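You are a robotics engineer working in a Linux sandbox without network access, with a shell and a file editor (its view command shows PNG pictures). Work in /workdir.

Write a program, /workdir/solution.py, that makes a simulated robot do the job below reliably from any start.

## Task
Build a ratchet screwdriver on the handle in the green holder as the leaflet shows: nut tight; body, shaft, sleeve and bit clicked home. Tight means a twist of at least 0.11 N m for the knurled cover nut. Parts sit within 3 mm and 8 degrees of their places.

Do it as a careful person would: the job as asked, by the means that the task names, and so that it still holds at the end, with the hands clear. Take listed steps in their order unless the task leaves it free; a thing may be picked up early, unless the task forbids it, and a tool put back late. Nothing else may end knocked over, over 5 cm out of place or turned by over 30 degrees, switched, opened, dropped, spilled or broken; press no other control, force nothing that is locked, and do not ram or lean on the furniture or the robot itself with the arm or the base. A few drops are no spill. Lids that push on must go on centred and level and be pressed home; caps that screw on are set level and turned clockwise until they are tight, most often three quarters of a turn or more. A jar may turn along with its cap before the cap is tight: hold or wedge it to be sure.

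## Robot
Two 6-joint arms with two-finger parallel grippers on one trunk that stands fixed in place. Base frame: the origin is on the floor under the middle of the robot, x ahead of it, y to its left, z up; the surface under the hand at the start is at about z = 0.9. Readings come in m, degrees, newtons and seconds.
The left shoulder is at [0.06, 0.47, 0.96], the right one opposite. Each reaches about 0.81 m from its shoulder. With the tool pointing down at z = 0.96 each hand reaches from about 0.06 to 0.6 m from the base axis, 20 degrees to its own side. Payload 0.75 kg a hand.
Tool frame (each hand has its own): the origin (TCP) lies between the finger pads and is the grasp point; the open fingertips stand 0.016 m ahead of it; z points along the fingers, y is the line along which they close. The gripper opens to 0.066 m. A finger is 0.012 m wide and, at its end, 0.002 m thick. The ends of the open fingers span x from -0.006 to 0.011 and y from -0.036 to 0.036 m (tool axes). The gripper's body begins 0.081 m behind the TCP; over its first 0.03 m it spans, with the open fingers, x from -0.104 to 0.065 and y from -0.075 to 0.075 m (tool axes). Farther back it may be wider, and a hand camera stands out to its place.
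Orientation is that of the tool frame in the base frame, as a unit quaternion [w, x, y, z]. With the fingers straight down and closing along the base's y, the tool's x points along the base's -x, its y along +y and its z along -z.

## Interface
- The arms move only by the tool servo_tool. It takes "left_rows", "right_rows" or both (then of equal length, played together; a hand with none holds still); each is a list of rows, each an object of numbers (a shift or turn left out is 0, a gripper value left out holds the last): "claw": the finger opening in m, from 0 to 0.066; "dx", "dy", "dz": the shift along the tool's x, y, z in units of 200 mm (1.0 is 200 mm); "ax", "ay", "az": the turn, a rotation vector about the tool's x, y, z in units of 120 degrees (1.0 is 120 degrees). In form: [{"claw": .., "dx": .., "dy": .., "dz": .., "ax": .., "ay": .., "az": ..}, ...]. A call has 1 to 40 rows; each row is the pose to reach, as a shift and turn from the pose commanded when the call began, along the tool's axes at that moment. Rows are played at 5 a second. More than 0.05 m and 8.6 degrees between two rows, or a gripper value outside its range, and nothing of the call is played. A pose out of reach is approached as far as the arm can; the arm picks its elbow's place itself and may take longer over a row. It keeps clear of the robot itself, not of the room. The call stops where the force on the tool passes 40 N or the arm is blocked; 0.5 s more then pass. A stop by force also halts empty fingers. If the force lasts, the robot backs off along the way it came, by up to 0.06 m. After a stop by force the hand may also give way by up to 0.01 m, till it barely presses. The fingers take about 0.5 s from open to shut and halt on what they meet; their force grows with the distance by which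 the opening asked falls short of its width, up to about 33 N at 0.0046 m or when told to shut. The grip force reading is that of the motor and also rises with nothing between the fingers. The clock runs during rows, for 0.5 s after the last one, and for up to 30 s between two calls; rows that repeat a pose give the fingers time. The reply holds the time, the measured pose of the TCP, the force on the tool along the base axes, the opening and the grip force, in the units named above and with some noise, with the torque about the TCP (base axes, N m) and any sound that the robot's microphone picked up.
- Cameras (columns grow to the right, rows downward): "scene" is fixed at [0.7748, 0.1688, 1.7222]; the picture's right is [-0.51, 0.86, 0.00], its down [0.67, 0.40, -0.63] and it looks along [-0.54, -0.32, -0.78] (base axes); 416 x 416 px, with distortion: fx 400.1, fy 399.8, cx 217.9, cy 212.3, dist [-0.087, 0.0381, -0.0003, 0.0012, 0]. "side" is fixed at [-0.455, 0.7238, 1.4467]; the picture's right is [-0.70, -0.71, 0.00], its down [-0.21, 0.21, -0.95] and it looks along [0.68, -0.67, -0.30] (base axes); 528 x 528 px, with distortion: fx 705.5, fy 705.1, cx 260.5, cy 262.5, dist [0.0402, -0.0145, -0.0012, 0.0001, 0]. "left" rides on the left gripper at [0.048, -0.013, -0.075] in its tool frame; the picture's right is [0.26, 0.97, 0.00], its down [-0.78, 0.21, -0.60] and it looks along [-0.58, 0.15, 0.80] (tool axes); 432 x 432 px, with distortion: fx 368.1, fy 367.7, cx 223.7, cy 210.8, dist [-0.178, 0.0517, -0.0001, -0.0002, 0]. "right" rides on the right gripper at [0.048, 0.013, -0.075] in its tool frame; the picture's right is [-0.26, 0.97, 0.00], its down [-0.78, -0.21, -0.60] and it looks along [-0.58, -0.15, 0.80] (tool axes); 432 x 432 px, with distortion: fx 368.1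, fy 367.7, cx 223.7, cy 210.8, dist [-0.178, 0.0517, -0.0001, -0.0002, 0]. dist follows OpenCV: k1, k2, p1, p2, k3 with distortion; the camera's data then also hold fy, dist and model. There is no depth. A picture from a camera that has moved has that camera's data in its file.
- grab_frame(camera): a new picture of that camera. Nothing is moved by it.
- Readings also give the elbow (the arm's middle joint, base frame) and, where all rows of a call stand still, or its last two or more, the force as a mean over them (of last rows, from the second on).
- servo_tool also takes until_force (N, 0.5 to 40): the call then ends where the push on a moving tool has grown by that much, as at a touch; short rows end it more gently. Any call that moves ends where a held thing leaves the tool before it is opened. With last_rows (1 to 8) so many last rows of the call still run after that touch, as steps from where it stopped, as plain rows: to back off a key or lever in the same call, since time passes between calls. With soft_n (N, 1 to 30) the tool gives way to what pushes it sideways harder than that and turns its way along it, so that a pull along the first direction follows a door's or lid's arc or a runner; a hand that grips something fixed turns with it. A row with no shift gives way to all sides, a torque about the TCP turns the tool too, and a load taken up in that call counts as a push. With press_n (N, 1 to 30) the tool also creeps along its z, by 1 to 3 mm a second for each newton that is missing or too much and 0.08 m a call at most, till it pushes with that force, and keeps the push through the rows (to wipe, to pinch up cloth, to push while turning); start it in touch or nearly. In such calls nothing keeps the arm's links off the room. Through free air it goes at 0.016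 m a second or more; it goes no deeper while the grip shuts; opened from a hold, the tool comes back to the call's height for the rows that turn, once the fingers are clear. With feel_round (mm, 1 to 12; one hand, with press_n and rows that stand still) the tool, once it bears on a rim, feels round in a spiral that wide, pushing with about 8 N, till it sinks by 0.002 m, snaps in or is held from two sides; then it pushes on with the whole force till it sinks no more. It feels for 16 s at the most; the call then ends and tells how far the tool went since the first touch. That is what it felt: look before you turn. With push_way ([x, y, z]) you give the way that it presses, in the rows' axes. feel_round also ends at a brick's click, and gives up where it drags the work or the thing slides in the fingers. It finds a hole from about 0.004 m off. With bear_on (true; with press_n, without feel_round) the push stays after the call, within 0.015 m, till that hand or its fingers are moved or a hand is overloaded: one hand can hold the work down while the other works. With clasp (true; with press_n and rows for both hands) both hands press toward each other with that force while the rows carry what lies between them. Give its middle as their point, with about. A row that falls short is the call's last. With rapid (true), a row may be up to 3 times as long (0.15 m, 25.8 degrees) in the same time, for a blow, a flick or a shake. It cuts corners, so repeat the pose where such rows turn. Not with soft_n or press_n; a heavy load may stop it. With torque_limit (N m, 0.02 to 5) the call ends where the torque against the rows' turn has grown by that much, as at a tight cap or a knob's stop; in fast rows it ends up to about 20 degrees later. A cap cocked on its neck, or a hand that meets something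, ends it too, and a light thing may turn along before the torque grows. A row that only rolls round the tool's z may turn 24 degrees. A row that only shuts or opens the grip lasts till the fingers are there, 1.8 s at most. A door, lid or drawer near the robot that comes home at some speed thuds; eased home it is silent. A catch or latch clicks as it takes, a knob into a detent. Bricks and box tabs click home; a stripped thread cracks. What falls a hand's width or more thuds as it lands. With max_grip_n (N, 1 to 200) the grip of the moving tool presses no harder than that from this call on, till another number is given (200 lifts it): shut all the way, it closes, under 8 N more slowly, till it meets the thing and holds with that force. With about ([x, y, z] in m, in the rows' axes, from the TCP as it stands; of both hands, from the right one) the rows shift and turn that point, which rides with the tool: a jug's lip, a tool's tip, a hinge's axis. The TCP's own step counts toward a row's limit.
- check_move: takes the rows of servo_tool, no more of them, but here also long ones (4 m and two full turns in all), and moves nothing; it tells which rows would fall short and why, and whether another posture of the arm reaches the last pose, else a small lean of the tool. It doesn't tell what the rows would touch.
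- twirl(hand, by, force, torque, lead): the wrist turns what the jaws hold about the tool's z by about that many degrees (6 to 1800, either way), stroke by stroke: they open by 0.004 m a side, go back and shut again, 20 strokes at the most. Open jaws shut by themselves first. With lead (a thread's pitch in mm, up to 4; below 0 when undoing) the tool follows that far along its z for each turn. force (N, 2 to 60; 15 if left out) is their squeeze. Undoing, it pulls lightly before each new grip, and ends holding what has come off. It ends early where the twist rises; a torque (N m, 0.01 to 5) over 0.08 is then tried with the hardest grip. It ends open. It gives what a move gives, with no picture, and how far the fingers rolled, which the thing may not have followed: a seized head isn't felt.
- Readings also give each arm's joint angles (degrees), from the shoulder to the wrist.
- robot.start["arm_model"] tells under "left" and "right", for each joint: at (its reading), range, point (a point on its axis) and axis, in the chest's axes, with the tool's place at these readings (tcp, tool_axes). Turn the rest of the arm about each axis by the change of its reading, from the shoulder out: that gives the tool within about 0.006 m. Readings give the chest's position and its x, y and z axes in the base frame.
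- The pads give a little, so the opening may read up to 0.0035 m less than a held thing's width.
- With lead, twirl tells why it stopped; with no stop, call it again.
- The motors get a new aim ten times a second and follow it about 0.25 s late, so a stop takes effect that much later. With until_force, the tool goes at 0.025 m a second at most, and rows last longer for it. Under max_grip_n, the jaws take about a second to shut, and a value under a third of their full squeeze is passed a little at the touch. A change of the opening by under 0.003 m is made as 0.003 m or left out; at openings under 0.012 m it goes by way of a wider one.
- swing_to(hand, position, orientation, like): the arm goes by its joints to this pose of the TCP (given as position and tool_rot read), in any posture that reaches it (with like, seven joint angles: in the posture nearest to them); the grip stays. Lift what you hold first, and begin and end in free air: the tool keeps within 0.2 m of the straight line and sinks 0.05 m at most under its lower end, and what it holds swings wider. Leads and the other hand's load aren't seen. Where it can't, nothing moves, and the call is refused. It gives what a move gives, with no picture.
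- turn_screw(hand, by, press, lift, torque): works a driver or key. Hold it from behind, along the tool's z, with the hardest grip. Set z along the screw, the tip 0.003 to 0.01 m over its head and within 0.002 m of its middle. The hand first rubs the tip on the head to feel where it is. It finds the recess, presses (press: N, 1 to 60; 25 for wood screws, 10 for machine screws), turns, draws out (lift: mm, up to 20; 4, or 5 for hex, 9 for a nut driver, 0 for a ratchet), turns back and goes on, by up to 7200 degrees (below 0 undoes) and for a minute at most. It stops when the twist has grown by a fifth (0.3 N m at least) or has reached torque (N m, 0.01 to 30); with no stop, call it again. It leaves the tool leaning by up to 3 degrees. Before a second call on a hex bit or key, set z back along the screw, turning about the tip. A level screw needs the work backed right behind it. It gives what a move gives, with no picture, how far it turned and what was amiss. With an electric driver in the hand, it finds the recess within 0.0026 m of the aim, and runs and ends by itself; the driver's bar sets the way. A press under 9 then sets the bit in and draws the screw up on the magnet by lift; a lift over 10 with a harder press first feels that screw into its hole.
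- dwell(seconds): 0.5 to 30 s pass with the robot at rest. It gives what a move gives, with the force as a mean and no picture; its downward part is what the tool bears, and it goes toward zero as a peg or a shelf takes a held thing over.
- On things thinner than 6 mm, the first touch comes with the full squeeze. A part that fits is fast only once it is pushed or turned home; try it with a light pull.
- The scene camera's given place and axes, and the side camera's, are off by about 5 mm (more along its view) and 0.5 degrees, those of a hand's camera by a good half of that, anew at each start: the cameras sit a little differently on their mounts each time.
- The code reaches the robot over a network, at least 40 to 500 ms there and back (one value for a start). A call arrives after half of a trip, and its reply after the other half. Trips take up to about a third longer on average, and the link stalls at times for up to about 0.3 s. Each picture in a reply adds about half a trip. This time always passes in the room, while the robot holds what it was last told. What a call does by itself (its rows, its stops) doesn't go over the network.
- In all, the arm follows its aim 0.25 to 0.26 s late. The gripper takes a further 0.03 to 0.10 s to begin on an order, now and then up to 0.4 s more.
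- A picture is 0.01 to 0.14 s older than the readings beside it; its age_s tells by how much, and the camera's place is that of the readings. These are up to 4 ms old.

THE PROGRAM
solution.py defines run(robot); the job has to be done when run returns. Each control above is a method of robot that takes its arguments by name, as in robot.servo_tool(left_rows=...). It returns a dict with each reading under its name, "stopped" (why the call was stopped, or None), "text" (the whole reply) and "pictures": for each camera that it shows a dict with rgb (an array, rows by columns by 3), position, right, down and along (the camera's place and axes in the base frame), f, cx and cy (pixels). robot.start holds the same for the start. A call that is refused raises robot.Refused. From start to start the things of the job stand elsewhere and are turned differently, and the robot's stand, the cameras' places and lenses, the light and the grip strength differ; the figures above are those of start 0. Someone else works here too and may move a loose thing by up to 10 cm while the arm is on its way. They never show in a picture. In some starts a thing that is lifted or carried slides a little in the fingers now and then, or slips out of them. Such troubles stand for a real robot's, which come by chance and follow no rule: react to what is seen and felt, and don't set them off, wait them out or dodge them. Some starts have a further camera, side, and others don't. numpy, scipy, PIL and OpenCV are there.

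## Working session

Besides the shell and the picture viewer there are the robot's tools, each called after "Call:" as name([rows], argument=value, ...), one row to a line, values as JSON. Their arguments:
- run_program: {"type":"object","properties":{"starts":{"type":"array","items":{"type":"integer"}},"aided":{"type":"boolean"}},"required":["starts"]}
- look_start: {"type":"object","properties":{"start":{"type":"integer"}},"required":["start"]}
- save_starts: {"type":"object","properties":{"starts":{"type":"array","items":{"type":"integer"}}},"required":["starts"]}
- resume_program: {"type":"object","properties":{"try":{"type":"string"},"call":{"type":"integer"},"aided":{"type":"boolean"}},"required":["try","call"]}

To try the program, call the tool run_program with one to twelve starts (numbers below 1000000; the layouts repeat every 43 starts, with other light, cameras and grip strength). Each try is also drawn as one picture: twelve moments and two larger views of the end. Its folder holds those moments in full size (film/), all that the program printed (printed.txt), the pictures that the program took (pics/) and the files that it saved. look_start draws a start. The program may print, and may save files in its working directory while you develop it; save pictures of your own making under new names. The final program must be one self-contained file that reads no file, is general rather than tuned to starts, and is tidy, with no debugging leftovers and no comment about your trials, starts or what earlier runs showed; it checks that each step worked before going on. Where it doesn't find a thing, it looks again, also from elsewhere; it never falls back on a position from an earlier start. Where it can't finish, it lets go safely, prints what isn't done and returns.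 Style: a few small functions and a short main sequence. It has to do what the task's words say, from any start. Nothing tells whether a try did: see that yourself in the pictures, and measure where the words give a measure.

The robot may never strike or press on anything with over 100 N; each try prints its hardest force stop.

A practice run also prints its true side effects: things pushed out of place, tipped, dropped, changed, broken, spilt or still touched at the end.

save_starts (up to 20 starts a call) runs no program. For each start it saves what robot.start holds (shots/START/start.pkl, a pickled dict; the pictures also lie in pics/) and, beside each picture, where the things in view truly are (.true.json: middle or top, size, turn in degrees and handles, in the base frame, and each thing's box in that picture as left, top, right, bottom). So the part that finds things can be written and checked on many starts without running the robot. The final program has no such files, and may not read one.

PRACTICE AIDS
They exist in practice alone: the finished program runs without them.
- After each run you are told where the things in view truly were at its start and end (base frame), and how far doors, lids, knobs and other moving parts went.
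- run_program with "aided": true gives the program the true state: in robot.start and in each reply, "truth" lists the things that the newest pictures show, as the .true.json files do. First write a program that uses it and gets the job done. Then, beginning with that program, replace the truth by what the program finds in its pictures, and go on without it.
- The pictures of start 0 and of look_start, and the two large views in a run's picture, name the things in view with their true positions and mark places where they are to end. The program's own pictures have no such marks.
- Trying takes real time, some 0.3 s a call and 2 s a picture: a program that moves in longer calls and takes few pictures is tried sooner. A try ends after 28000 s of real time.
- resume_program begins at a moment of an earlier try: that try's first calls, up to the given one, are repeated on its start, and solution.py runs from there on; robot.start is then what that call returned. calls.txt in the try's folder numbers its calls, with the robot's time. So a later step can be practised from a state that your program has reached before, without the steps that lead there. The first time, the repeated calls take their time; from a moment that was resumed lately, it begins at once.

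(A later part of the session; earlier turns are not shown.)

```bash
cd /workdir/src; cat c_mod.py d_hand.py
```

```text
# ---------------------------------------------------------------- the things

def body_shape():
    shape = Shape().prism(hexagon(12.7, 1), hexagon(12.7, 20)).cylinder(17.3, 20, 23.1).cylinder(15.3, 23.1, 43.2)
    shape.ring(17.3, 20).ring(17.3, 23.1).ring(15.3, 43.2).ring(14.45, 44).block(polygon(14.4, 44), polygon(14.4, 40))
    slot = np.array([[4.35, 7, 44], [4.35, 12.85, 44], [-4.35, 12.85, 44], [-4.35, 7, 44]])
    for side in ([1, 1, 1], [-1, -1, 1]):
        shape.path(slot * side).path(polygon(8.3, 44, 36, -55)[:12] * side).path(polygon(7.4, 43.1, 36, -50)[:11] * side)
    return shape.hole(polygon(8.3, 44))


def board_shape():
    return Shape().loop(oblong(62, 140, 0)).ring(3.87, 0, SPARE_HOLE).block(oblong(62, 140, 0), oblong(62, 140, -25))


def holder_shape():
    shape = Shape().loop(oblong(37.55, 49.45, 7.8)).block(oblong(37.5, 49.5, 0), oblong(37.5, 49.5, 7.8))
    shape.cylinder(26.7, 7.8, 63.6).ring(26.7, 7.8).ring(26.7, 63.6).ring(20.35, 63.6)
    return shape.ring(4.1, 11.8, (0, 38.7)).ring(4.1, 11.8, (0, -38.7))


def handle_shape():
    shape = Shape().ring(17.0, 107).loop(hexagon(13.1, 105.5)).hole(polygon(9, 107))
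    return shape.block(polygon(14, 47), polygon(14, 99)).block(polygon(17, 101), polygon(17, 107))


def leaflet_shape():
    sheet = np.array([[-95, 210, 6], [-95, -210, 6], [56, -210, 265], [56, 210, 265]], float)
    return Shape().loop(sheet).loop(oblong(96, 210, 2)).block(sheet, oblong(96, 210, 1))


def finger_shape():
    """The finger on the tool's +y side, shut."""
    near, far, thick = np.array([8.8, 0, 16.15]), np.array([-1, -0.1, 15.9]), np.array([0, 1.58, 0])
    inner, back, outer = np.array([18.7, 5.66, -36]), np.array([-22.95, 6, -45]), np.array([18.26, 23.36, -32])
    shape = Shape().path(np.array([inner, near, far, back])).path(np.array([near + thick, outer]))
    shape.block(near, far, near + thick, far + thick, inner, back, outer, [-19, 25, -45])
    return shape.block([(x, y, z) for x, z in ((21, -38), (33, -50), (33, -70), (0, -70), (0, -38)) for y in (5, 50)])


def gripper_shape():
    """The rail, the two cameras and the wrist."""
    shape = Shape()
    for x, length, width, front, back in ((0, 32, 75, -72, -102), (48, 18, 24, -68, -95),
                                          (-65, 40, 24, -81, -128), (0, 36, 36, -100, -230)):
        shape.block(oblong(length, width, front) + [x, 0, 0], oblong(length, width, back) + [x, 0, 0])
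    return shape


FINGER, GRIPPER, FOREARM_SHAPE = finger_shape(), gripper_shape(), Shape().block(polygon(37, 0, 8), polygon(37, -300, 8))
TIP = shift(3.9, 0, 16)

SHAPES = {
    'body': body_shape(),
    'bush': Shape().cylinder(7, 0.3, 11.7).ring(7, 0.3).ring(6.65, 12).ring(4.9, 12).ring(4.33, 11).hole(polygon(4.9, 12)),
    'pawl': Shape().prism(oblong(4, 2.5, 1), oblong(4, 2.5, 26)).loop(oblong(4, 2.5, 26)),
    'gear': Shape().cylinder(4, 0.8, 9).cylinder(6.95, 9, 17).cylinder(5.56, 17, 30.7).ring(6.95, 9).ring(6.95, 17)
    .ring(5.15, 31).loop(hexagon(6.6, 29.9)).hole(polygon(4.8, 31)),
    'collar': Shape().cylinder(19, 0, 13).ring(19, 0).ring(19, 13).ring(16.6, 13).ring(15.72, 11.9).ring(15.72, 0.8)
    .hole(polygon(16.6, 13)),
    'nut': Shape().cylinder(19.4, 0, 15).ring(19.4, 0).ring(18.74, 18).ring(7.07, 18).ring(6.1, 16.85).ring(16.3, 0)
    .block(polygon(18.7, 18), polygon(18.7, 14)).hole(polygon(7.07, 18)),
    'shaft': Shape().prism(hexagon(6.35, 1), hexagon(6.35, 12)).cylinder(5.5, 12, 14.5).cylinder(4, 14.5, 58.4)
    .cylinder(5.3, 60, 73.2).ring(5.5, 12).ring(4, 58.4).ring(3.85, 74).ring(3.2, 73.5).hole(polygon(4.4, 74)),
    'magnet': Shape().cylinder(2.95, 0.6, 13.4).ring(2.95, 13.3),
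    'sleeve': Shape().cylinder(7.5, 0.3, 28.5).ring(7.5, 0.3).ring(7.5, 28.5).ring(6.3, 30).loop(hexagon(6.6, 29))
    .ring(5.6, 0).hole(polygon(4.8, 30)),
    'bit': Shape().prism(hexagon(6.35, 0.5), hexagon(6.35, 14.5)).loop(hexagon(6.35, 0.3)).cylinder(2.85, 14.5, 20)
    .prism(polygon(2.85, 20, 4), polygon(0.7, 24.7, 4)),
}

# rack: its place on the board; seat: its place on the host; symmetry: degrees after which it fits again;
# grip, width, step: the height at which it is held, its width from there up, and the degrees between ways to hold it;
# mouth, depth: how far above the seat its foot meets the host, and where it is let go; push: the opening to click it with
Kind = namedtuple('Kind', 'name rack host seat symmetry height grip width step mouth depth push')
KINDS = [
    Kind('body', (30, 100, -20), 'handle', (0, 0, 87), 180, 44, 32, 30.6, 15, 20, 2, 21),
    Kind('bush', (-30, 110, 0), 'body', (0, 0, 24), 30, 12, 6, 14, 15, 20, 16, None),
    Kind('pawl 1', (-30, 65, -9), 'body', (0, 10, 24), 180, 27, 16, 5, 180, 20, 7, None),
    Kind('pawl 2', (-30, 20, -9), 'body', (0, -10, 24), 180, 27, 16, 5, 180, 20, 7, None),
    Kind('gear', (30, 40, -9), 'body', (0, 0, 27), 60, 31, 22, 11.1, 15, 15, 4, None),
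    Kind('collar', (30, -58, 0), 'body', (0, 0, 23.1), 360, 13, 3.5, 38, 15, 20, 0, None),
    Kind('nut', (30, -116, 0), 'body', (0, 0, 38), 30, 18, 5, 38.8, 15, 12, 4, None),
    Kind('shaft', (30, -10, -12), 'gear', (0, 0, 19), 60, 74, 28, 10.6, 15, 12, 3, 0),
    Kind('magnet', (-30, -25, -4), 'shaft', (0, 0, 65), 30, 14, 7.5, 5.9, 15, 9, 3, None),
    Kind('sleeve', (-30, -70, 0), 'shaft', (0, 0, 62), 60, 30, 18, 15, 15, 12, 2, 0),
    Kind('bit', None, 'sleeve', (0, 0, 17), 60, 25, 12, 6.35, 60, 13, 6, 14),
]
SPARE_HOLE = (-30, -115)
HOLES = np.array([kind.rack[:2] for kind in KINDS if kind.rack and kind.rack[2]] + [SPARE_HOLE])


# ---------------------------------------------------------------- the hands

PLAY = np.array([0.11, 1.0, 0.42, 0.17, 0.3, 0.17]) * DEG
STIFFNESS = np.array([2.4, 2.65, 4.5, 0.9, 1.5, 0.15]) / DEG


class Hand:
    """One arm: its readings, corrected by what its camera has seen, and moves that allow for the joints' friction."""

    def __init__(self, robot, side):
        self.robot, self.side, self.reply = robot, side, robot.start
        self.aim, self.clicked = self.reading(), False
        self.offsets, self.checked, self.memory = np.zeros(6), None, []
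        self.sag, self.play = np.array([0, 1.25, 0.25, 0, 0.1, 0]) * DEG, PLAY.copy()
        across = 1 if side == 'right' else -1
        self.rest = frame([0.28, -0.45 * across, 1.18]) @ pointing(0, 0)
        self.mount = shift(48.25, 12.8 * across, -74.3) @ spin(z=-165.16 * across) @ spin(y=36.65) @ spin(z=-90)
        self.mount = self.mount @ nudged(np.eye(4), self.mount_error())

    def mount_error(self):
        """How the camera sits on its mount, by the fingers in its first picture."""
        return fit(Picture(self.reply['pictures'][self.side]),
                   lambda x: self.fingers(inv(self.mount @ nudged(np.eye(4), x)), self.width(), FINGER),
                   np.array([2, 2, 4, 0.25, 0.25, 0.25]) * UNITS)[1]

    def read(self, name):
        return self.reply[f'{self.side}_{name}']

    def reading(self):
        return frame(self.read('position'), Rotation.from_quat(np.roll(self.read('tool_rot'), -1)).as_matrix())

    def width(self):
        return self.read('gripper_width') / MM

    def angles(self):
        return joints(self.side, self.reading())

    def pose(self):
        return forward(self.side, self.angles() + self.offsets)

    def correct(self, pose):
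        """Takes this, which the camera has shown, for its true pose."""
        self.offsets, self.checked = joints(self.side, pose) - self.angles(), self.angles()
        self.memory.append((self.checked, self.offsets))

    def recall(self, pose):
        """Takes up the correction from the posture that was most like that of this pose."""
        if self.memory:
            self.offsets = min(self.memory, key=lambda entry: abs(entry[0] - joints(self.side, pose)).sum())[1]

    def resting(self):
        return np.linalg.norm((self.pose() - self.rest)[:3, 3]) < 0.06

    def doubt(self):
        """By how many mm and degrees its pose may be off, after the way it has come since its camera checked it."""
        if self.checked is None:
            return np.repeat([6, 3], 3)
        return np.repeat([1, 0.3], 3) * min(0.5 + 0.04 * abs(self.angles() - self.checked).sum() / DEG, 4)

    def fingers(self, tool, opening, shape=FINGER.mask()):
        return [(shape, tool @ frame([0, side * opening * MM / 2, 0], np.diag([1, side, 1]))) for side in (1, -1)]

    def limbs(self, tool, opening):
        pitch, roll = joints(self.side, tool)[4:] / DEG
        wrist = tool @ frame([0, 0, -WRIST_TO_TCP]) @ spin(z=-roll) @ spin(y=-pitch)
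        return self.fingers(tool, opening) + [(GRIPPER, tool), (FOREARM_SHAPE, wrist)]

    def levers(self, point):
        """How far a point of the tool moves for each joint's turn."""
        q = self.angles() + self.offsets
        return np.array([(forward(self.side, q + 1e-5 * unit) - forward(self.side, q)) @ point[:, 3] / 1e-5
                         for unit in np.eye(6)])[:, :3]

    def snap(self):
        return Picture(self.robot.grab_frame(camera=self.side)['pictures'][self.side])

    def send(self, aims, opening=None, lag=30, **options):
        """Plays poses as rows; the arm has to end within lag mm of them."""
        for first in range(0, len(aims), 40):
            rows = []
            for aim in aims[first:first + 40]:
                amounts = change(np.eye(4), inv(self.aim) @ aim) / np.repeat([0.2, 120 * DEG], 3)
                rows.append(dict(zip(('dx', 'dy', 'dz', 'ax', 'ay', 'az'), map(float, amounts))))
                if opening is not None:
                    rows[-1]['claw'] = float(min(opening, 66) * MM)
            self.reply = self.robot.servo_tool(**{f'{self.side}_rows': rows}, **options)
            self.clicked |= 'snap' in self.reply['text']
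            held = forward(self.side, self.angles() - self.sag)
            trouble = self.reply['stopped'] or np.linalg.norm(held[:3, 3] - aim[:3, 3]) > lag * MM and 'the arm is held back'
            self.aim = held if trouble else aim
            require(not trouble, trouble)

    def swing(self, pose):
        """Through free air to a pose; this also makes sure where the arm is told to be."""
        rotation = np.roll(Rotation.from_matrix(pose[:3, :3]).as_quat(), 1)
        like = np.insert(joints(self.side, pose) / DEG, 2, 0)
        self.reply = self.robot.swing_to(hand=self.side, position=pose[:3, 3].tolist(), orientation=rotation.tolist(),
                                         like=like.tolist())
        self.aim = pose

    def grip(self, opening, force=200):
        self.send([self.aim] * 2, opening, max_grip_n=force)
        return self.width()

    def drive(self, goals, opening=None, learn=True):
        """Through joint angles: each joint is led by its play in the way it turns, and at the end eased again."""
        ways = np.clip(np.diff([self.angles(), *goals], axis=0) / (0.03 * DEG), -1, 1)
        for k in range(1, len(ways)):
            ways[k] = np.where(ways[k] == 0, ways[k - 1], ways[k])
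        aims = [goal - self.sag + way * self.play for goal, way in zip(goals, ways)]
        aims = [forward(self.side, q) for q in aims + [aims[-1]] * 2 + [goals[-1] - self.sag]]
        self.send([aim for pair in zip([self.aim] + aims, aims) for aim in between(*pair, 48, 8.4)], opening)
        if learn:
            miss = np.clip(self.angles() - goals[-1], -1.5 * DEG, 1.5 * DEG)
            lesson = np.array([0.2, 0.5, 0.25, 0.2, 0.25, 0.2]) * miss * (abs(ways[-1]) == 1)
            self.sag += 0.55 * lesson
            self.play = np.clip(self.play - 0.45 * lesson * ways[-1], 0.5 * PLAY, 1.7 * PLAY)

    def way(self, poses, step):
        """Poses along straight ways from here through the given ones, turning as the joints would."""
        way = []
        for start, end in zip((self.pose(), *poses), poses):
            first, last = joints(self.side, start), joints(self.side, end)
            count = int(max(np.linalg.norm(end[:3, 3] - start[:3, 3]) / MM, 4 * abs(last - first).max() / DEG) / step) + 1
            for place, q in zip(np.linspace(start[:3, 3], end[:3, 3], count + 1)[1:], np.linspace(first, last, count + 1)[1:]):
                way.append(forward(self.side, np.clip(joints(self.side, frame(place, forward(self.side, q)[:3, :3])), *RANGES)))
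        return np.array(way)

    def move(self, *poses, step=20, opening=None, learn=True):
        self.drive(joints(self.side, self.way(poses, step)) - self.offsets, opening, learn)

    def rise(self, height):
        self.move(shift(z=height) @ self.pose(), step=5)

    def finest_joints(self, point):
        """The shoulder, for the height, and the two joints that move a point of the tool sideways most finely."""
        levers = self.levers(point)
        lengths = np.linalg.norm(levers, axis=1) + 1e-6
        coarseness = PLAY * lengths / MM + 0.08 / lengths
        return max(([1, *pair] for pair in combinations((0, 2, 3, 4), 2)),
                   key=lambda trio: abs(np.linalg.det(levers[trio])) / lengths[trio].prod() / coarseness[trio[1:]].sum())

    def settle(self, goal, point, within, slack=1):
        """Brings a point of the tool to its goal: within so many mm sideways, and slack mm in height.

        The joints stick and slip, so the last bit is tried with few of them, from a run-up, till it fits."""
        for count in range(20):
            trio, miss = self.finest_joints(point), change(self.pose() @ point, goal @ point)
            per_mm = MM / np.linalg.norm(self.levers(point)[trio], axis=1)
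            misses = np.linalg.solve(self.levers(point)[trio].T, miss[:3]) / per_mm
            needed = abs(misses) > np.array([slack, within, within]) * max(1, count / 10)
            if (abs(misses) > [5, 3, 3]).any() or np.linalg.norm(miss[3:]) > 1.3 * DEG:
                self.move(goal)
            elif needed.any():
                run_up = -np.sign(misses) * [0, 2.4, 2.4] * (abs(misses) < 1.4)
                self.drive([self.angles() + step * needed * per_mm @ np.eye(6)[trio] for step in (run_up, run_up, misses)])
            else:
                break

    def above(self, goal, point):
        return (self.pose() @ point - goal @ point)[2, 3] / MM

    def dip(self, goal, point):
        """Down by the shoulder alone, so that no other joint slips, to the goal's height or till held up."""
        per_mm = np.eye(6)[1] * MM / np.linalg.norm(self.levers(point)[1])
        for extra in (0, 1.5, 3):
            rest = self.above(goal, point)
            if rest > 0.5:
                self.drive([self.angles() + per_mm * (rest + extra) * share for share in (0.3, 0.6, 1)], learn=False)

    def touch(self, point):
        """Down in short steps till held up."""
        for _ in range(8):
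            self.dip(goal := shift(z=-3) @ self.pose(), point)
            if self.above(goal, point) > 1.8:
                break

    def enter(self, goal, point):
        """Lines up a point of the tool so that the shoulder alone takes it through its goal, and does so."""
        per_mm = np.eye(6)[1] * MM / np.linalg.norm(self.levers(point)[1])
        self.settle(forward(self.side, joints(self.side, goal) - 4 * per_mm), point, 0.3, 2)
        self.dip(shift(z=-2) @ goal, point)

    def sink(self, goal, point):
        """Straight down in short stages to the goal or till held up."""
        extra = 0
        while (rest := self.above(goal, point)) > 0.8 and extra < 7:
            self.move(shift(z=max(rest - 5, 0) - extra) @ goal, step=2, learn=False)
            extra = 0 if rest - self.above(goal, point) > 1 else extra + 2.5

    def press(self, point, force):
        """Pushes straight down with a point of the tool, each joint led by its share of the load, and eases again."""
        load = -self.levers(point)[:, 2] * force / STIFFNESS + np.eye(6)[1] * self.play
        for shares in ((0.2, 0.4, 0.6, 0.8, 1, 1, 1, 1), (0.6, 0.3, 0)):
            self.send([forward(self.side, self.angles() - self.sag + load * share) for share in shares], lag=150)
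```

```bash
cd /workdir/src; cat e_bench.py f_plan.py
```

```text
# ---------------------------------------------------------------- what is known of the bench

class Thing:
    """Something rigid, whose pose is kept relative to what carries it."""

    def __init__(self, name, shape, parent=None, local=np.eye(4), kind=None):
        self.name, self.shape, self.parent, self.local, self.kind = name, shape, parent, local, kind
        self.known, self.misfits, self.width = False, 0, 0

    def pose(self):
        return self.parent.pose() @ self.local if self.parent else self.local

    def root(self):
        return self.parent.root() if isinstance(self.parent, Thing) else self

    def points(self):
        return apply(self.pose(), self.shape.skin)

    def put(self, parent, pose):
        self.parent, self.local = parent, inv(parent.pose()) @ pose if parent else pose


class Bench:
    def __init__(self, robot):
        self.robot, self.left, self.right = robot, Hand(robot, 'left'), Hand(robot, 'right')
        self.hands = self.right, self.left
        self.board, self.holder = Thing('board', board_shape()), Thing('holder', holder_shape())
        self.leaflet = Thing('leaflet', leaflet_shape())
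        self.handle = Thing('handle', handle_shape(), self.holder, shift(z=8))
        self.parts = [Thing(kind.name, SHAPES[kind.name.split()[0]], kind.rack and self.board, shift(*kind.rack or ()), kind)
                      for kind in KINDS]
        self.things = [self.board, self.holder, self.leaflet, self.handle, *self.parts]

    def known(self, but=None):
        return [thing for thing in self.things if thing.known and thing is not but]

    def host(self, part):
        return next(thing for thing in self.things if thing.name == part.kind.host)

    def seat(self, part):
        return self.host(part).pose() @ shift(*part.kind.seat)

    def finished(self, but):
        """A copy with the other parts on their seats."""
        later = copy(self)
        later.things = [copy(thing) if thing.kind and thing is not but else thing for thing in self.things]
        for part in later.known(but):
            if part.kind:
                part.parent, part.local = later.host(part), shift(*part.kind.seat)
        return later

    def load(self, hand):
        return next((part for part in self.parts if part.parent is hand), None)

    def on_board(self, points):
        """How many mm inside the board's outline the points lie."""
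        return (np.array([62, 140]) - abs(apply(inv(self.board.pose()), points)[..., :2]) / MM).min(-1)

    def footing(self, pose):
        """What carries a loose part in this pose: the board, or else nothing."""
        return self.board if pose[2, 3] > TABLE + 0.02 and self.on_board(pose[:3, 3]) > -10 else None

    def off_holes(self, points):
        """How many mm from the nearest of the board's holes the points lie."""
        return np.linalg.norm(apply(inv(self.board.pose()), points)[:, None, :2] / MM - HOLES, axis=2).min(1)

    def ground(self, points):
        """The spots under these points: on the board, on the holder's foot or on the table."""
        on_foot = (abs(apply(inv(self.holder.pose()), points)[:, :2]) < [37.5 * MM, 49.5 * MM]).all(1)
        return np.c_[points[:, :2], np.where(self.on_board(points) > 0, self.board.pose()[2, 3], TABLE + 7.8 * MM * on_foot)]


class Obstacles:
    """Things that the hands have to keep clear of."""

    def __init__(self, things):
        self.shapes = [(thing.shape, thing.pose()) for thing in things]
        self.large = [(shape, inv(pose)) for shape, pose in self.shapes if np.ptp(shape.skin, axis=0).max() > 0.09]
        self.points, self.rooms = np.vstack([np.zeros((0, 3)), *(thing.points() for thing in things)]), {}

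    def room(self, hand, tool, opening, load=None):
        """The gap in mm between them and the hand with its load, less an allowance that grows away from the fingertips."""
        def least(gaps, points):
            allowance = np.minimum(0.06 * np.linalg.norm(points - (tool @ TIP)[:3, 3], axis=1), 10 * MM)
            return (gaps - allowance).min(initial=1) / MM

        key = hand.side, opening, (tool.round(5) + 0).tobytes()
        if key not in self.rooms:
            limbs = hand.limbs(tool, opening) + ([(load.shape, tool @ load.local)] if load else [])
            own = np.vstack([apply(pose, shape.skin) for shape, pose in limbs])
            gaps = [least(own[:, 2] - TABLE, own)] + [least(shape.distance(apply(back, own)), own) for shape, back in self.large]
            for shape, pose in limbs:
                local = apply(inv(pose), self.points)
                near = ((local > shape.skin.min(0) - 0.03) & (local < shape.skin.max(0) + 0.03)).all(1)
                gaps.append(least(shape.distance(local[near]), self.points[near]))
            self.rooms[key] = min(gaps)
        return self.rooms[key]

    def near(self, pose):
        """Their points near a pose, other than those of the board."""
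        return self.points[(abs(self.points - pose[:3, 3]).max(1) < 0.09) & (abs(self.points[:, 2] - TABLE - 0.025) > 1e-4)]

    def seen(self, hand, tool, points, opening=66):
        """Which of the points the hand's camera would see."""
        camera = tool @ hand.mount
        local = apply(inv(camera), points)
        seen = abs(local[:, :2]).max(1) < 0.52 * local[:, 2]
        for shape, pose in self.shapes + hand.fingers(tool, opening):
            seen[seen] = ~shape.hides((inv(pose) @ camera)[:3, 3], apply(inv(pose), points[seen]), -0.2 * MM)
        return seen


# ---------------------------------------------------------------- planning

# picks, holds: the tool's poses in the part's frame, before and after the fingers have shut and so turned the part square
Grasps = namedtuple('Grasps', 'picks holds widths costs')
# onward: for a stand, [(hand, grasps with the cost of the rest of the way, obstacles)]
Place = namedtuple('Place', 'parent poses mouth depth onward', defaults=(0, 0, ()))
Move = namedtuple('Move', 'cost hand pick hold width place target', defaults=[None] * 6)
RELAY = 50
CORNERS = np.c_[np.r_[oblong(0, 24, -81) - [105, 0, 0], oblong(66, 24, -68), oblong(32, 75, -72)] * MM, np.ones(12)].T


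def strain(hand, tools):
    """How awkward the poses are for the arm and its camera; 1000 and more is too awkward."""
    _, shoulder, elbow, twist, pitch, roll = joints(hand.side, shift(z=25) @ tools).T / DEG
    beyond = np.max([33 - elbow, elbow - 165, shoulder - 62, 20 - pitch, pitch - 120, abs(roll) - 158, abs(twist) - 150,
                     8 - ((tools[..., 2, :] @ CORNERS).min(-1).T - TABLE) / MM, 100 * tools[..., 2, 2].T + 30], axis=0)
    view = np.arccos(-(tools @ hand.mount)[..., 2, 2].T) / DEG
    return (np.maximum(0, 62 - elbow) + 0.05 * abs(roll) + 0.1 * abs(twist) + 0.4 * abs(view - 45)
            + 0.5 * np.maximum(0, view - 58) + 2 * np.maximum(0, beyond + 10) + 1000 * (beyond > 0)).T


def crowding(room):
    return 8 * max(0, 2.5 - room) + 1000 * (room < -0.8)


def lying(part):
    """The part's pose as it lies along x, with its middle over the origin."""
    roll = -azimuth(part.local[2]) if isinstance(part.parent, Hand) else 90 * part.name.startswith('pawl')
    pose = spin(y=90 + 5.5 * (part.name == 'body')) @ shift(z=-part.kind.height / 2) @ spin(z=roll)
    return frame([0, 0, -apply(pose, part.shape.skin)[:, 2].min()]) @ pose


def grasps(part, pose):
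    """The ways to take the part as it stands, lies or stands on its head in this pose."""
    kind, high, sites = part.kind, 0.72 * part.kind.height, []
    if abs(pose[2, 2]) > 0.7:
        level = shift(z=kind.grip) if upright(pose) else shift(z=high) @ spin(x=180)
        sites = [(site, site, kind.width, 0) for site in turned(pose @ level, kind.step)]
    else:
        width, middle, floor = max(kind.width, 7.5), kind.height / 2, apply(pose, part.shape.skin)[:, 2].min()
        holds = [(kind.grip, 0, 0, 0, width, 0), (high, 0, 0, 0, width, 10)]
        holds += [(middle, skew, 0, 0, width * 1.1 + 0.25 * abs(skew), 30 + abs(skew)) for skew in (-35, -18, 18, 35)]
        holds += [(middle, 90, 90, aside, kind.height, 30 + 4 * abs(aside)) for aside in (-2.5, 0, 2.5) if kind.height < 32]
        for (along, before, after, aside, across, cost), heading, side in product(holds, (0, 180), (0, 15, -15)):
            site = frame((pose @ shift(z=along))[:3, 3]) @ spin(z=azimuth(pose[:, 2]) + heading)
            sink = min((site[2, 3] - floor) / MM - 1.2 - abs(side) / 12, 3)
            sites.append((*(site @ spin(z=skew) @ shift(x=aside, z=-sink) @ spin(x=side) for skew in (before, after)),
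                          across, cost + abs(side)))
    leans = np.array([pointing(0, lean) @ inv(TIP @ shift(x=np.clip(lean / 10, -4.5, 4.5))) for lean in range(-50, 61, 5)])
    return Grasps(*(np.vstack([inv(pose) @ site[k] @ leans for site in sites]) for k in (0, 1)),
                  *(np.repeat([site[k] for site in sites], len(leans)) for k in (2, 3)))


def only(ways, chosen):
    return Grasps(*(column[chosen] for column in ways))


def square(ways):
    """Those of the ways in which the fingers close straight across the part's axis."""
    return only(ways, abs(ways.picks[:, 2, 1]) < 0.1)


def watchful(hand, ways):
    """Those of the ways in which the camera sees, from aslant above, the spot under the part's foot."""
    eyes = ways.holds @ hand.mount
    spot = np.linalg.inv(eyes) @ [0, 0, -8 * MM, 1]
    return square(only(ways, (abs(spot[:, 1]) < 0.52 * spot[:, 2]) & (eyes[:, 2, 2] > -0.9) & (ways.holds[:, 2, 2] < -0.8)))


def costs(hand, ways, poses):
    return ways.costs + strain(hand, poses[:, None] @ ways.holds)


def usable(hand, ways, poses, obstacles, gap):
    """Those of the ways that suit the part in one of these poses, with what that costs added."""
    table = ways.costs + strain(hand, poses[:, None] @ ways.picks)
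    for row, k in np.argwhere(table < 1000):
        table[row, k] += crowding(obstacles.room(hand, poses[row] @ ways.picks[k], ways.widths[k] + gap))
    return only(ways._replace(costs=table.min(0)), table.min(0) < 1000)


def rests(place):
    """For each pose of a place, a column of the least that the way on from there can cost."""
    tables = [RELAY + costs(hand, ways, place.poses) for hand, ways, _ in place.onward]
    return np.hstack(tables or [np.zeros((len(place.poses), 1))]).min(1, initial=1000, keepdims=True)


def easiest(hand, ways, place, obstacles, limit=1000):
    """The easiest of the ways to hold the part at the place; it has no hand if none costs less than the limit."""
    poses, rest, best = shift(z=place.depth) @ place.poses, rests(place), Move(limit)
    if rest.min(initial=1000) + ways.costs.min(initial=1000) >= limit:
        return best
    table = costs(hand, ways, poses) + rest
    for count, (row, k) in enumerate(zip(*np.unravel_index(np.argsort(table, axis=None)[:4000], table.shape))):
        if table[row, k] + 0.1 * count >= best.cost:
            break
        cost = table[row, k] + crowding(obstacles.room(hand, poses[row] @ ways.holds[k], ways.widths[k] + 6))
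        if cost < best.cost and place.onward:
            cost += RELAY - rest[row, 0] + min(easiest(other, next_ways, Place(None, place.poses[[row]]), later).cost
                                               for other, next_ways, later in place.onward)
        if cost < best.cost:
            best = Move(cost, hand, ways.picks[k], ways.holds[k], ways.widths[k], place, place.poses[row])
    return best


def stand(bench, part, attitude, obstacles):
    """The free places round the holder and on the board where the part can be set down in this attitude."""
    (x, y), poses = bench.holder.pose()[:2, 3], [np.zeros((0, 4, 4))]
    spots = bench.ground(grid((x - 0.085, x + 0.05), (y - 0.15, 0.12), 20))
    for spot, turning in product(spots, turned(np.eye(4), 20) @ attitude):
        pose = frame(spot) @ turning
        points = apply(pose, part.shape.skin)
        foot = points[points[:, 2] < spot[2] + 2 * MM]
        if (min(bench.on_board(foot).min(), bench.off_holes(foot).min() - 4) > 5 if bench.footing(pose)
                else bench.on_board(points).max() < -10):
            if part.shape.distance(apply(inv(pose), obstacles.near(pose))).min(initial=1) > 8 * MM:
                poses.append(pose[None])
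    return Place(None, np.vstack(poses))


def spare_hole(bench):
    return Place(bench.board, turned(bench.board.pose() @ shift(*SPARE_HOLE, -8), 30), 8, 2)


def next_move(bench, part, later=None):
    """The easiest move of the part to its seat, or else to a stand from which it gets there, now or on the later bench.

    Parts go to their seats from upright; what lies is stood up first, and what stands on its head is laid down before that."""
    kind, source, later, right = part.kind, part.pose(), later or bench, bench.right
    now, then = Obstacles(bench.known(but=part)), Obstacles(later.known(but=part))
    seat = Place(bench.host(part), turned(later.seat(part), kind.symmetry), kind.mouth, kind.depth)
    moves = [easiest(right, usable(right, watchful(right, grasps(part, source)), source[None], then, 9), seat, then)]
    if moves[0].cost < RELAY + 10:
        return moves[0]
    last = usable(right, watchful(right, grasps(part, np.eye(4))), shift(z=kind.depth) @ seat.poses, then, 6)
    standing = spare_hole(bench) if kind.name == 'shaft' else stand(bench, part, np.eye(4), now)
    standing, raising = standing._replace(onward=[(right, last, then)]), square(grasps(part, lying(part)))
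    onward = [(hand, raising._replace(costs=(costs(hand, raising, standing.poses) + rests(standing)).min(0, initial=1000)), then)
              for hand in bench.hands]
    ways = {hand: usable(hand, grasps(part, source), source[None], now, 9) for hand in bench.hands}
    for place, hand in product((standing, stand(bench, part, lying(part), now)._replace(onward=onward)), bench.hands):
        moves.append(easiest(hand, ways[hand], place, now, min(move.cost for move in moves)))
    return min(moves, key=lambda move: move.cost)


def within_reach(hand, pose, elbow=31):
    """The pose, drawn toward the shoulder as far as the arm needs to reach it."""
    while joints(hand.side, pose)[2] < elbow * DEG:
        pose = frame(0.01 * (SHOULDER[hand.side] - pose[:3, 3]) * [1, 1, 0.3]) @ pose
    return pose


def route(hand, goal, opening, obstacles, load):
    """The poses of a way to the goal that leads up, across and down, as low as the obstacles allow."""
    start, best = hand.pose(), (-np.inf, None)
    for rise, back in sorted(product((0, 25, 50, 90, 140, 200), (0, 60, 130)), key=sum):
        height = max(start[2, 3], goal[2, 3]) + rise * MM
        poses = [within_reach(hand, frame([-back * MM, 0, height - end[2, 3]]) @ end) for end in (start, goal)]
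        poses.append(within_reach(hand, goal, 25))
        way = hand.way(poses, 25)
        room = min((obstacles.room(hand, tool, opening, load) for tool in way
                    if min(np.linalg.norm((tool - end)[:3, 3]) for end in (start, goal)) > 0.015), default=20)
        if room > best[0] + 2 and abs(np.diff(joints(hand.side, way), axis=0)).max() < 30 * DEG:
            best = room, poses
        if best[0] > 14:
            break
    require(best[0] > 0, 'the way is blocked')
    return best[1]


def vantage(bench, points, distance, leans, obstacles):
    """The hand and the pose from which its camera sees most of the points, from above and from this distance."""
    best = 1000, None, None
    for hand in bench.hands:
        back = frame(-(hand.mount @ frame([0, 0, distance]))[:3, 3])
        tools = np.array([frame(points.mean(0)) @ pointing(heading, lean) @ back
                          for heading in np.arange(0, 360, 20) + np.random.uniform(20) for lean in leans])
        for cost, tool in sorted(zip(strain(hand, tools), tools), key=lambda option: option[0]):
            if cost < best[0]:
                cost += 200 * (1 - obstacles.seen(hand, tool, points).mean())
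            if cost < best[0] and obstacles.room(hand, tool, 66) > 70 * distance:
                best = cost, hand, tool
    return best[1:]
```

```bash
cd /workdir/src; cat g_look.py
```

```text
# ---------------------------------------------------------------- looking

ROUGH = np.array([8, 8, 0, 0, 0, 1.5])
STILL, HELD = np.array([1, 1, 0.1, 0, 0, 0.4]), np.array([0.8, 0.15, 0.8, 0.5, 2, 2])
STANDING, SEATED = np.array([1, 1, 0.2, 0.7, 0.7, 2]), np.array([0.3, 0.3, 2, 0.7, 0.7, 1.5])


def travel(bench, hand, goal, opening=None):
    for other in bench.hands:
        if other is not hand and not other.resting():
            park(bench, other)
    fly(bench, hand, goal, opening)


def fly(bench, hand, goal, opening):
    load = bench.load(hand)
    hand.recall(goal)
    poses = route(hand, goal, max(hand.width(), opening or 0), Obstacles(bench.known(but=load)), load)
    hand.move(*poses, opening=opening)


def park(bench, hand):
    fly(bench, hand, hand.rest, None)
    hand.swing(hand.rest)


def pivot(thing):
    """The frame, in its parent's, in which a thing may be off: held things turn about the fingertips."""
    if not isinstance(thing.parent, Hand) or abs(thing.local[1, 2]) > 0.7:
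        return frame(thing.local[:3, 3])
    return TIP @ spin(y=azimuth(thing.local[[2, 0], 2]))


def look(bench, hand, anchor, loose={}, picture=None):
    """Corrects the hand's pose by the anchor, and those of the loose things {thing: spread}, from a picture.

    Returns how well the edges of each thing in view are matched."""
    picture, tool, things = picture or hand.snap(), hand.pose(), bench.known()
    loose = {**{thing: STILL for thing in things if thing.parent is None and thing is not anchor.root()},
             **{bench.handle: np.array([0.2, 0.2, 0.02, 0.4, 0.4, 0.7])}, **loose}
    pivots, masks = [pivot(thing) for thing in loose], hand.fingers(inv(hand.mount), hand.width())

    def locals_(x):
        return {thing: about @ nudged(np.eye(4), amounts) @ inv(about) @ thing.local
                for thing, about, amounts in zip(loose, pivots, x[6:].reshape(-1, 6))}

    def scene(x):
        moved, poses = locals_(x), {None: np.eye(4), hand: nudged(tool, x[:6])}
        view = inv(poses[hand] @ hand.mount)

        def placed(thing):
            if thing not in poses:
                poses[thing] = placed(thing.parent) @ moved.get(thing, thing.local)
            return poses[thing]
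        return [(thing.shape, view @ placed(thing)) for thing in things] + masks

    spread, best = np.concatenate([hand.doubt(), *loose.values()]) * np.tile(UNITS, 1 + len(loose)), (-1,)
    for scale in (1, 3):
        score, x, owners, match = fit(picture, scene, spread * scale)
        matches = {thing: match[owners == k].mean() for k, thing in enumerate(things) if (owners == k).sum() > 7}
        if score > best[0] + 0.02:
            best = score, x, matches
        if score > 0.5 and all(matches.get(thing, 1) > 0.45 for thing in (anchor, *loose) if thing.parent):
            break
    score, x, matches = best
    if score > 0.3:
        for thing, local in locals_(x).items():
            thing.local = local
        if any(match > 0.45 for thing, match in matches.items() if thing.parent is not hand):
            hand.correct(nudged(tool, x[:6]))
    return matches


def look_among(bench, hand, anchor, part, spread, candidates, picture):
    """Looks at the part in whichever of the candidate poses suits the picture best; the first is the likeliest."""
    results = []
    for part.local in candidates:
        results.append((look(bench, hand, anchor, {part: spread}, picture).get(part, 0) + 0.02 * (not results), part.local))
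    part.local = max(results, key=lambda result: result[0])[1]
    return look(bench, hand, anchor, {part: spread}, picture)


def watch(bench, hand, anchor, part, spread):
    """Looks at what is under the held part and at the part, which may have slid or swung in the fingers."""
    picture, local, about = hand.snap(), part.local, pivot(part)
    matches = look(bench, hand, anchor, {part: spread}, picture)
    if matches.get(part, 1) > 0.47:
        return matches
    slides = [about @ spin(y=swing) @ shift(z=-slide) @ inv(about) @ local for slide in range(-4, 13, 4) for swing in (-12, 0, 12)]
    return look_among(bench, hand, anchor, part, HELD, [part.local, *slides], picture)


def sight(picture, camera, doubt, shapes, attitudes, spots, blur, masks=()):
    """The best score and pose of a group of [(shape, pose)] in a picture from a camera that is off by about doubt."""
    def trial(pose):
        def scene(x):
            view = inv(nudged(camera, x[:6]))
            return [(shape, view @ where) for shape, where in [(s, nudged(pose, x[6:]) @ p) for s, p in shapes] + list(masks)]

        score, x, _, _ = fit(picture, scene, np.r_[doubt, blur, blur, 0, 0, 0, 4] * np.tile(UNITS, 2))
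        return score, nudged(pose, x[6:])

    poses = search(picture, inv(camera), shapes, attitudes, spots, blur)
    return max(map(trial, poses[:6]), key=lambda result: result[0], default=(0, None))


def overlook(bench, hand, spot):
    """A picture of the table toward a spot, from high above its near edge."""
    y = np.clip(spot[1], *sorted([hand.rest[1, 3], -hand.rest[1, 3] / 20]))
    place = within_reach(hand, frame([0.3, y, 1.15]) @ pointing(0, 0), 45)[:3, 3]
    travel(bench, hand, frame(place) @ pointing(azimuth(spot[:2] - place[:2] + [0.12, 0]), 0))
    picture = hand.snap()
    picture.cover(hand.fingers(inv(hand.mount), hand.width()))
    return picture


def sightings(bench, scene, shapes, attitudes, spots):
    """Where a large thing seems to be: in the scene picture, and then from the hands along the table."""
    yield sight(scene, scene.pose, np.repeat([5, 0.5], 3), shapes, attitudes, spots, 3)
    for y in (-0.05, -0.25, 0.1, 0.25):
        hand = bench.hands[y > 0]
        picture = overlook(bench, hand, np.array([0.45, y]))
        yield sight(picture, hand.pose() @ hand.mount, hand.doubt(), shapes, attitudes, spots, 7, hand.fingers(hand.pose(), 66))


def locate(bench, scene, thing, yaws, spots, hands):
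    """Finds a large thing with what it carries, and makes sure of it with these hands' cameras."""
    group = [other for other in bench.things if other.root() is thing]
    shapes = [(other.shape, inv(thing.pose()) @ other.pose()) for other in group if not other.kind or other.kind.width > 13]
    for score, pose in sightings(bench, scene, shapes, [spin(z=yaw) for yaw in yaws], spots):
        thing.local, found = pose if score > 0.4 else thing.local, score > 0.4
        for hand in hands if found else ():
            picture = overlook(bench, hand, pose[:2, 3])
            for other in group:
                other.known = True
            loose = {thing: ROUGH} if hand is hands[0] else {}
            found = found and look(bench, hand, thing, loose, picture).get(thing, 0) > 0.35
        for other in group:
            other.known = found
        if found:
            return True


def survey(bench):
    """Finds those of the large things whose places aren't known."""
    for hand in bench.hands:
        park(bench, hand)
    scene = Picture(bench.robot.grab_frame(camera='scene')['pictures']['scene'])
    if not bench.holder.known:
        require(locate(bench, scene, bench.holder, range(-20, 21, 20), grid((0.25, 0.62), (-0.45, 0.2), 6), [bench.right]),
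                'the holder is not to be seen')
    x, y = bench.holder.pose()[:2, 3]
    if not bench.leaflet.known:
        if locate(bench, scene, bench.leaflet, range(-15, 16, 3), grid((x + 0.12, x + 0.3), (y - 0.2, y + 0.1), 8), []):
            look(bench, bench.right, bench.holder, {bench.leaflet: ROUGH})
            bench.leaflet.shape = bench.leaflet.shape.mask()
    require(locate(bench, scene, bench.board, range(-60, 61, 4), grid((0.25, 0.62), (-0.2, 0.35), 6, TABLE + 0.025), bench.hands),
            'the parts board is not to be seen')


def attitudes(part):
    """The ways in which the part may rest on the origin."""
    standing = list(turned(np.eye(4), 15)[:part.kind.symmetry % 360 // 15 or 1])
    if part.name in ('body', 'gear', 'nut', 'sleeve'):
        standing += [pose @ spin(x=180) @ shift(z=-part.kind.height) for pose in standing]
    return standing + list(turned(np.eye(4), 10) @ lying(part))


def glance(bench, part, hand, spots):
    """Looks for the part on those of the spots that the hand sees. Returns a score, a pose and which spots these are."""
    picture, others = hand.snap(), bench.known()
    look(bench, hand, bench.board, picture=picture)
    tool, camera, best = hand.pose(), hand.pose() @ hand.mount, (0, None)
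    seen = Obstacles(others).seen(hand, tool, spots + [0, 0, 3 * MM])
    masks = [(thing.shape.mask(), thing.pose()) for thing in others if thing is not bench.board] + hand.fingers(tool, 66)
    picture.cover([(shape, inv(camera) @ pose) for shape, pose in masks])
    size = max(part.kind.height, part.kind.width)
    for speck in specks(picture, inv(camera), spots[seen & (bench.off_holes(spots) > 6)], size):
        near = spots[np.linalg.norm(spots - speck, axis=1) < (0.6 * size + 3) * MM]
        score, pose = sight(picture, camera, np.repeat([1, 0.2], 3), [(part.shape, np.eye(4))], attitudes(part), near, 2, masks)
        if score > 0.3:
            score += 0.5 * distinctness(picture, apply(inv(camera) @ pose, part.shape.skin))
            best = max(best, (score, pose), key=lambda result: result[0])
    return *best, seen


def approach(bench, points, distance, leans=(-5, 5, 15, 25)):
    """Takes a camera to where it sees the points, from this distance or else from farther. Returns its hand, if any."""
    for share in (1, 1.25, 1.6):
        hand, tool = vantage(bench, points, distance * share, leans, Obstacles(bench.known()))
        if hand:
            travel(bench, hand, tool, 66)
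            return hand


def verify(bench, hand, part):
    """Whether the hand's camera shows the part about where it should be; this also finds out how it is turned."""
    angles = range(0, part.kind.symmetry, 10) if part.kind.symmetry in (60, 180) and upright(part.pose()) else [0]
    part.known, picture = True, hand.snap()
    look(bench, hand, part.root(), {part: STANDING * 2 + SEATED}, picture)
    matches = look_among(bench, hand, part.root(), part, SEATED, [part.local @ spin(z=angle) for angle in angles], picture)
    part.known = bool(matches.get(part, 0) > 0.47)
    if part.parent is bench.board and not part.known:
        bench.board.known = matches.get(bench.board, 1) > 0.35
    return part.known


def still_there(bench, part):
    hand = approach(bench, part.points(), 0.15)
    return hand and verify(bench, hand, part)


def confirm(bench, part, pose, spots):
    """Whether the part, which seems to lie loose in this pose, shows there from close by."""
    points = apply(pose, part.shape.skin)
    if hand := approach(bench, points, 0.15):
        score, pose, _ = glance(bench, part, hand, spots[np.linalg.norm((spots - points.mean(0))[:, :2], axis=1) < 0.025])
        if score > 0.75:
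            part.put(bench.footing(pose), pose)
            return verify(bench, hand, part)


def find(bench, part):
    """Searches the table and the board for a part, beginning where it was last."""
    lost = part.local[:3, 3].any()
    if lost and still_there(bench, part):
        return
    if not bench.board.known:
        survey(bench)
        raise Mishap('the parts board has been moved')
    x, y = bench.holder.pose()[:2, 3]
    spots = bench.ground(grid((x - 0.135, x + 0.21), (y - 0.34, 0.42), 2))
    last = part.pose() if lost else (bench.board.pose() + bench.holder.pose()) / 2
    chances = 1 / (1 + (np.linalg.norm((spots - last[:3, 3])[:, :2], axis=1) / 0.12) ** 3)
    for _ in range(25):
        likeliest = spots[np.random.choice(len(spots), 300, p=chances / chances.sum())]
        near = np.linalg.norm(likeliest[:, None] - likeliest, axis=2) < 0.09
        points = likeliest[near[near.sum(1).argmax()]]
        chances[np.linalg.norm(spots - points.mean(0), axis=1) < 0.09] *= 0.7
        if hand := approach(bench, points + [0, 0, 3 * MM], 0.27, (-35, -20, -5, 10)):
            score, pose, seen = glance(bench, part, hand, spots)
            chances[seen] *= 0.05
            if score > 0.65 and confirm(bench, part, pose, spots):
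                return
    raise Mishap(f'the {part.name} is not to be seen')
```

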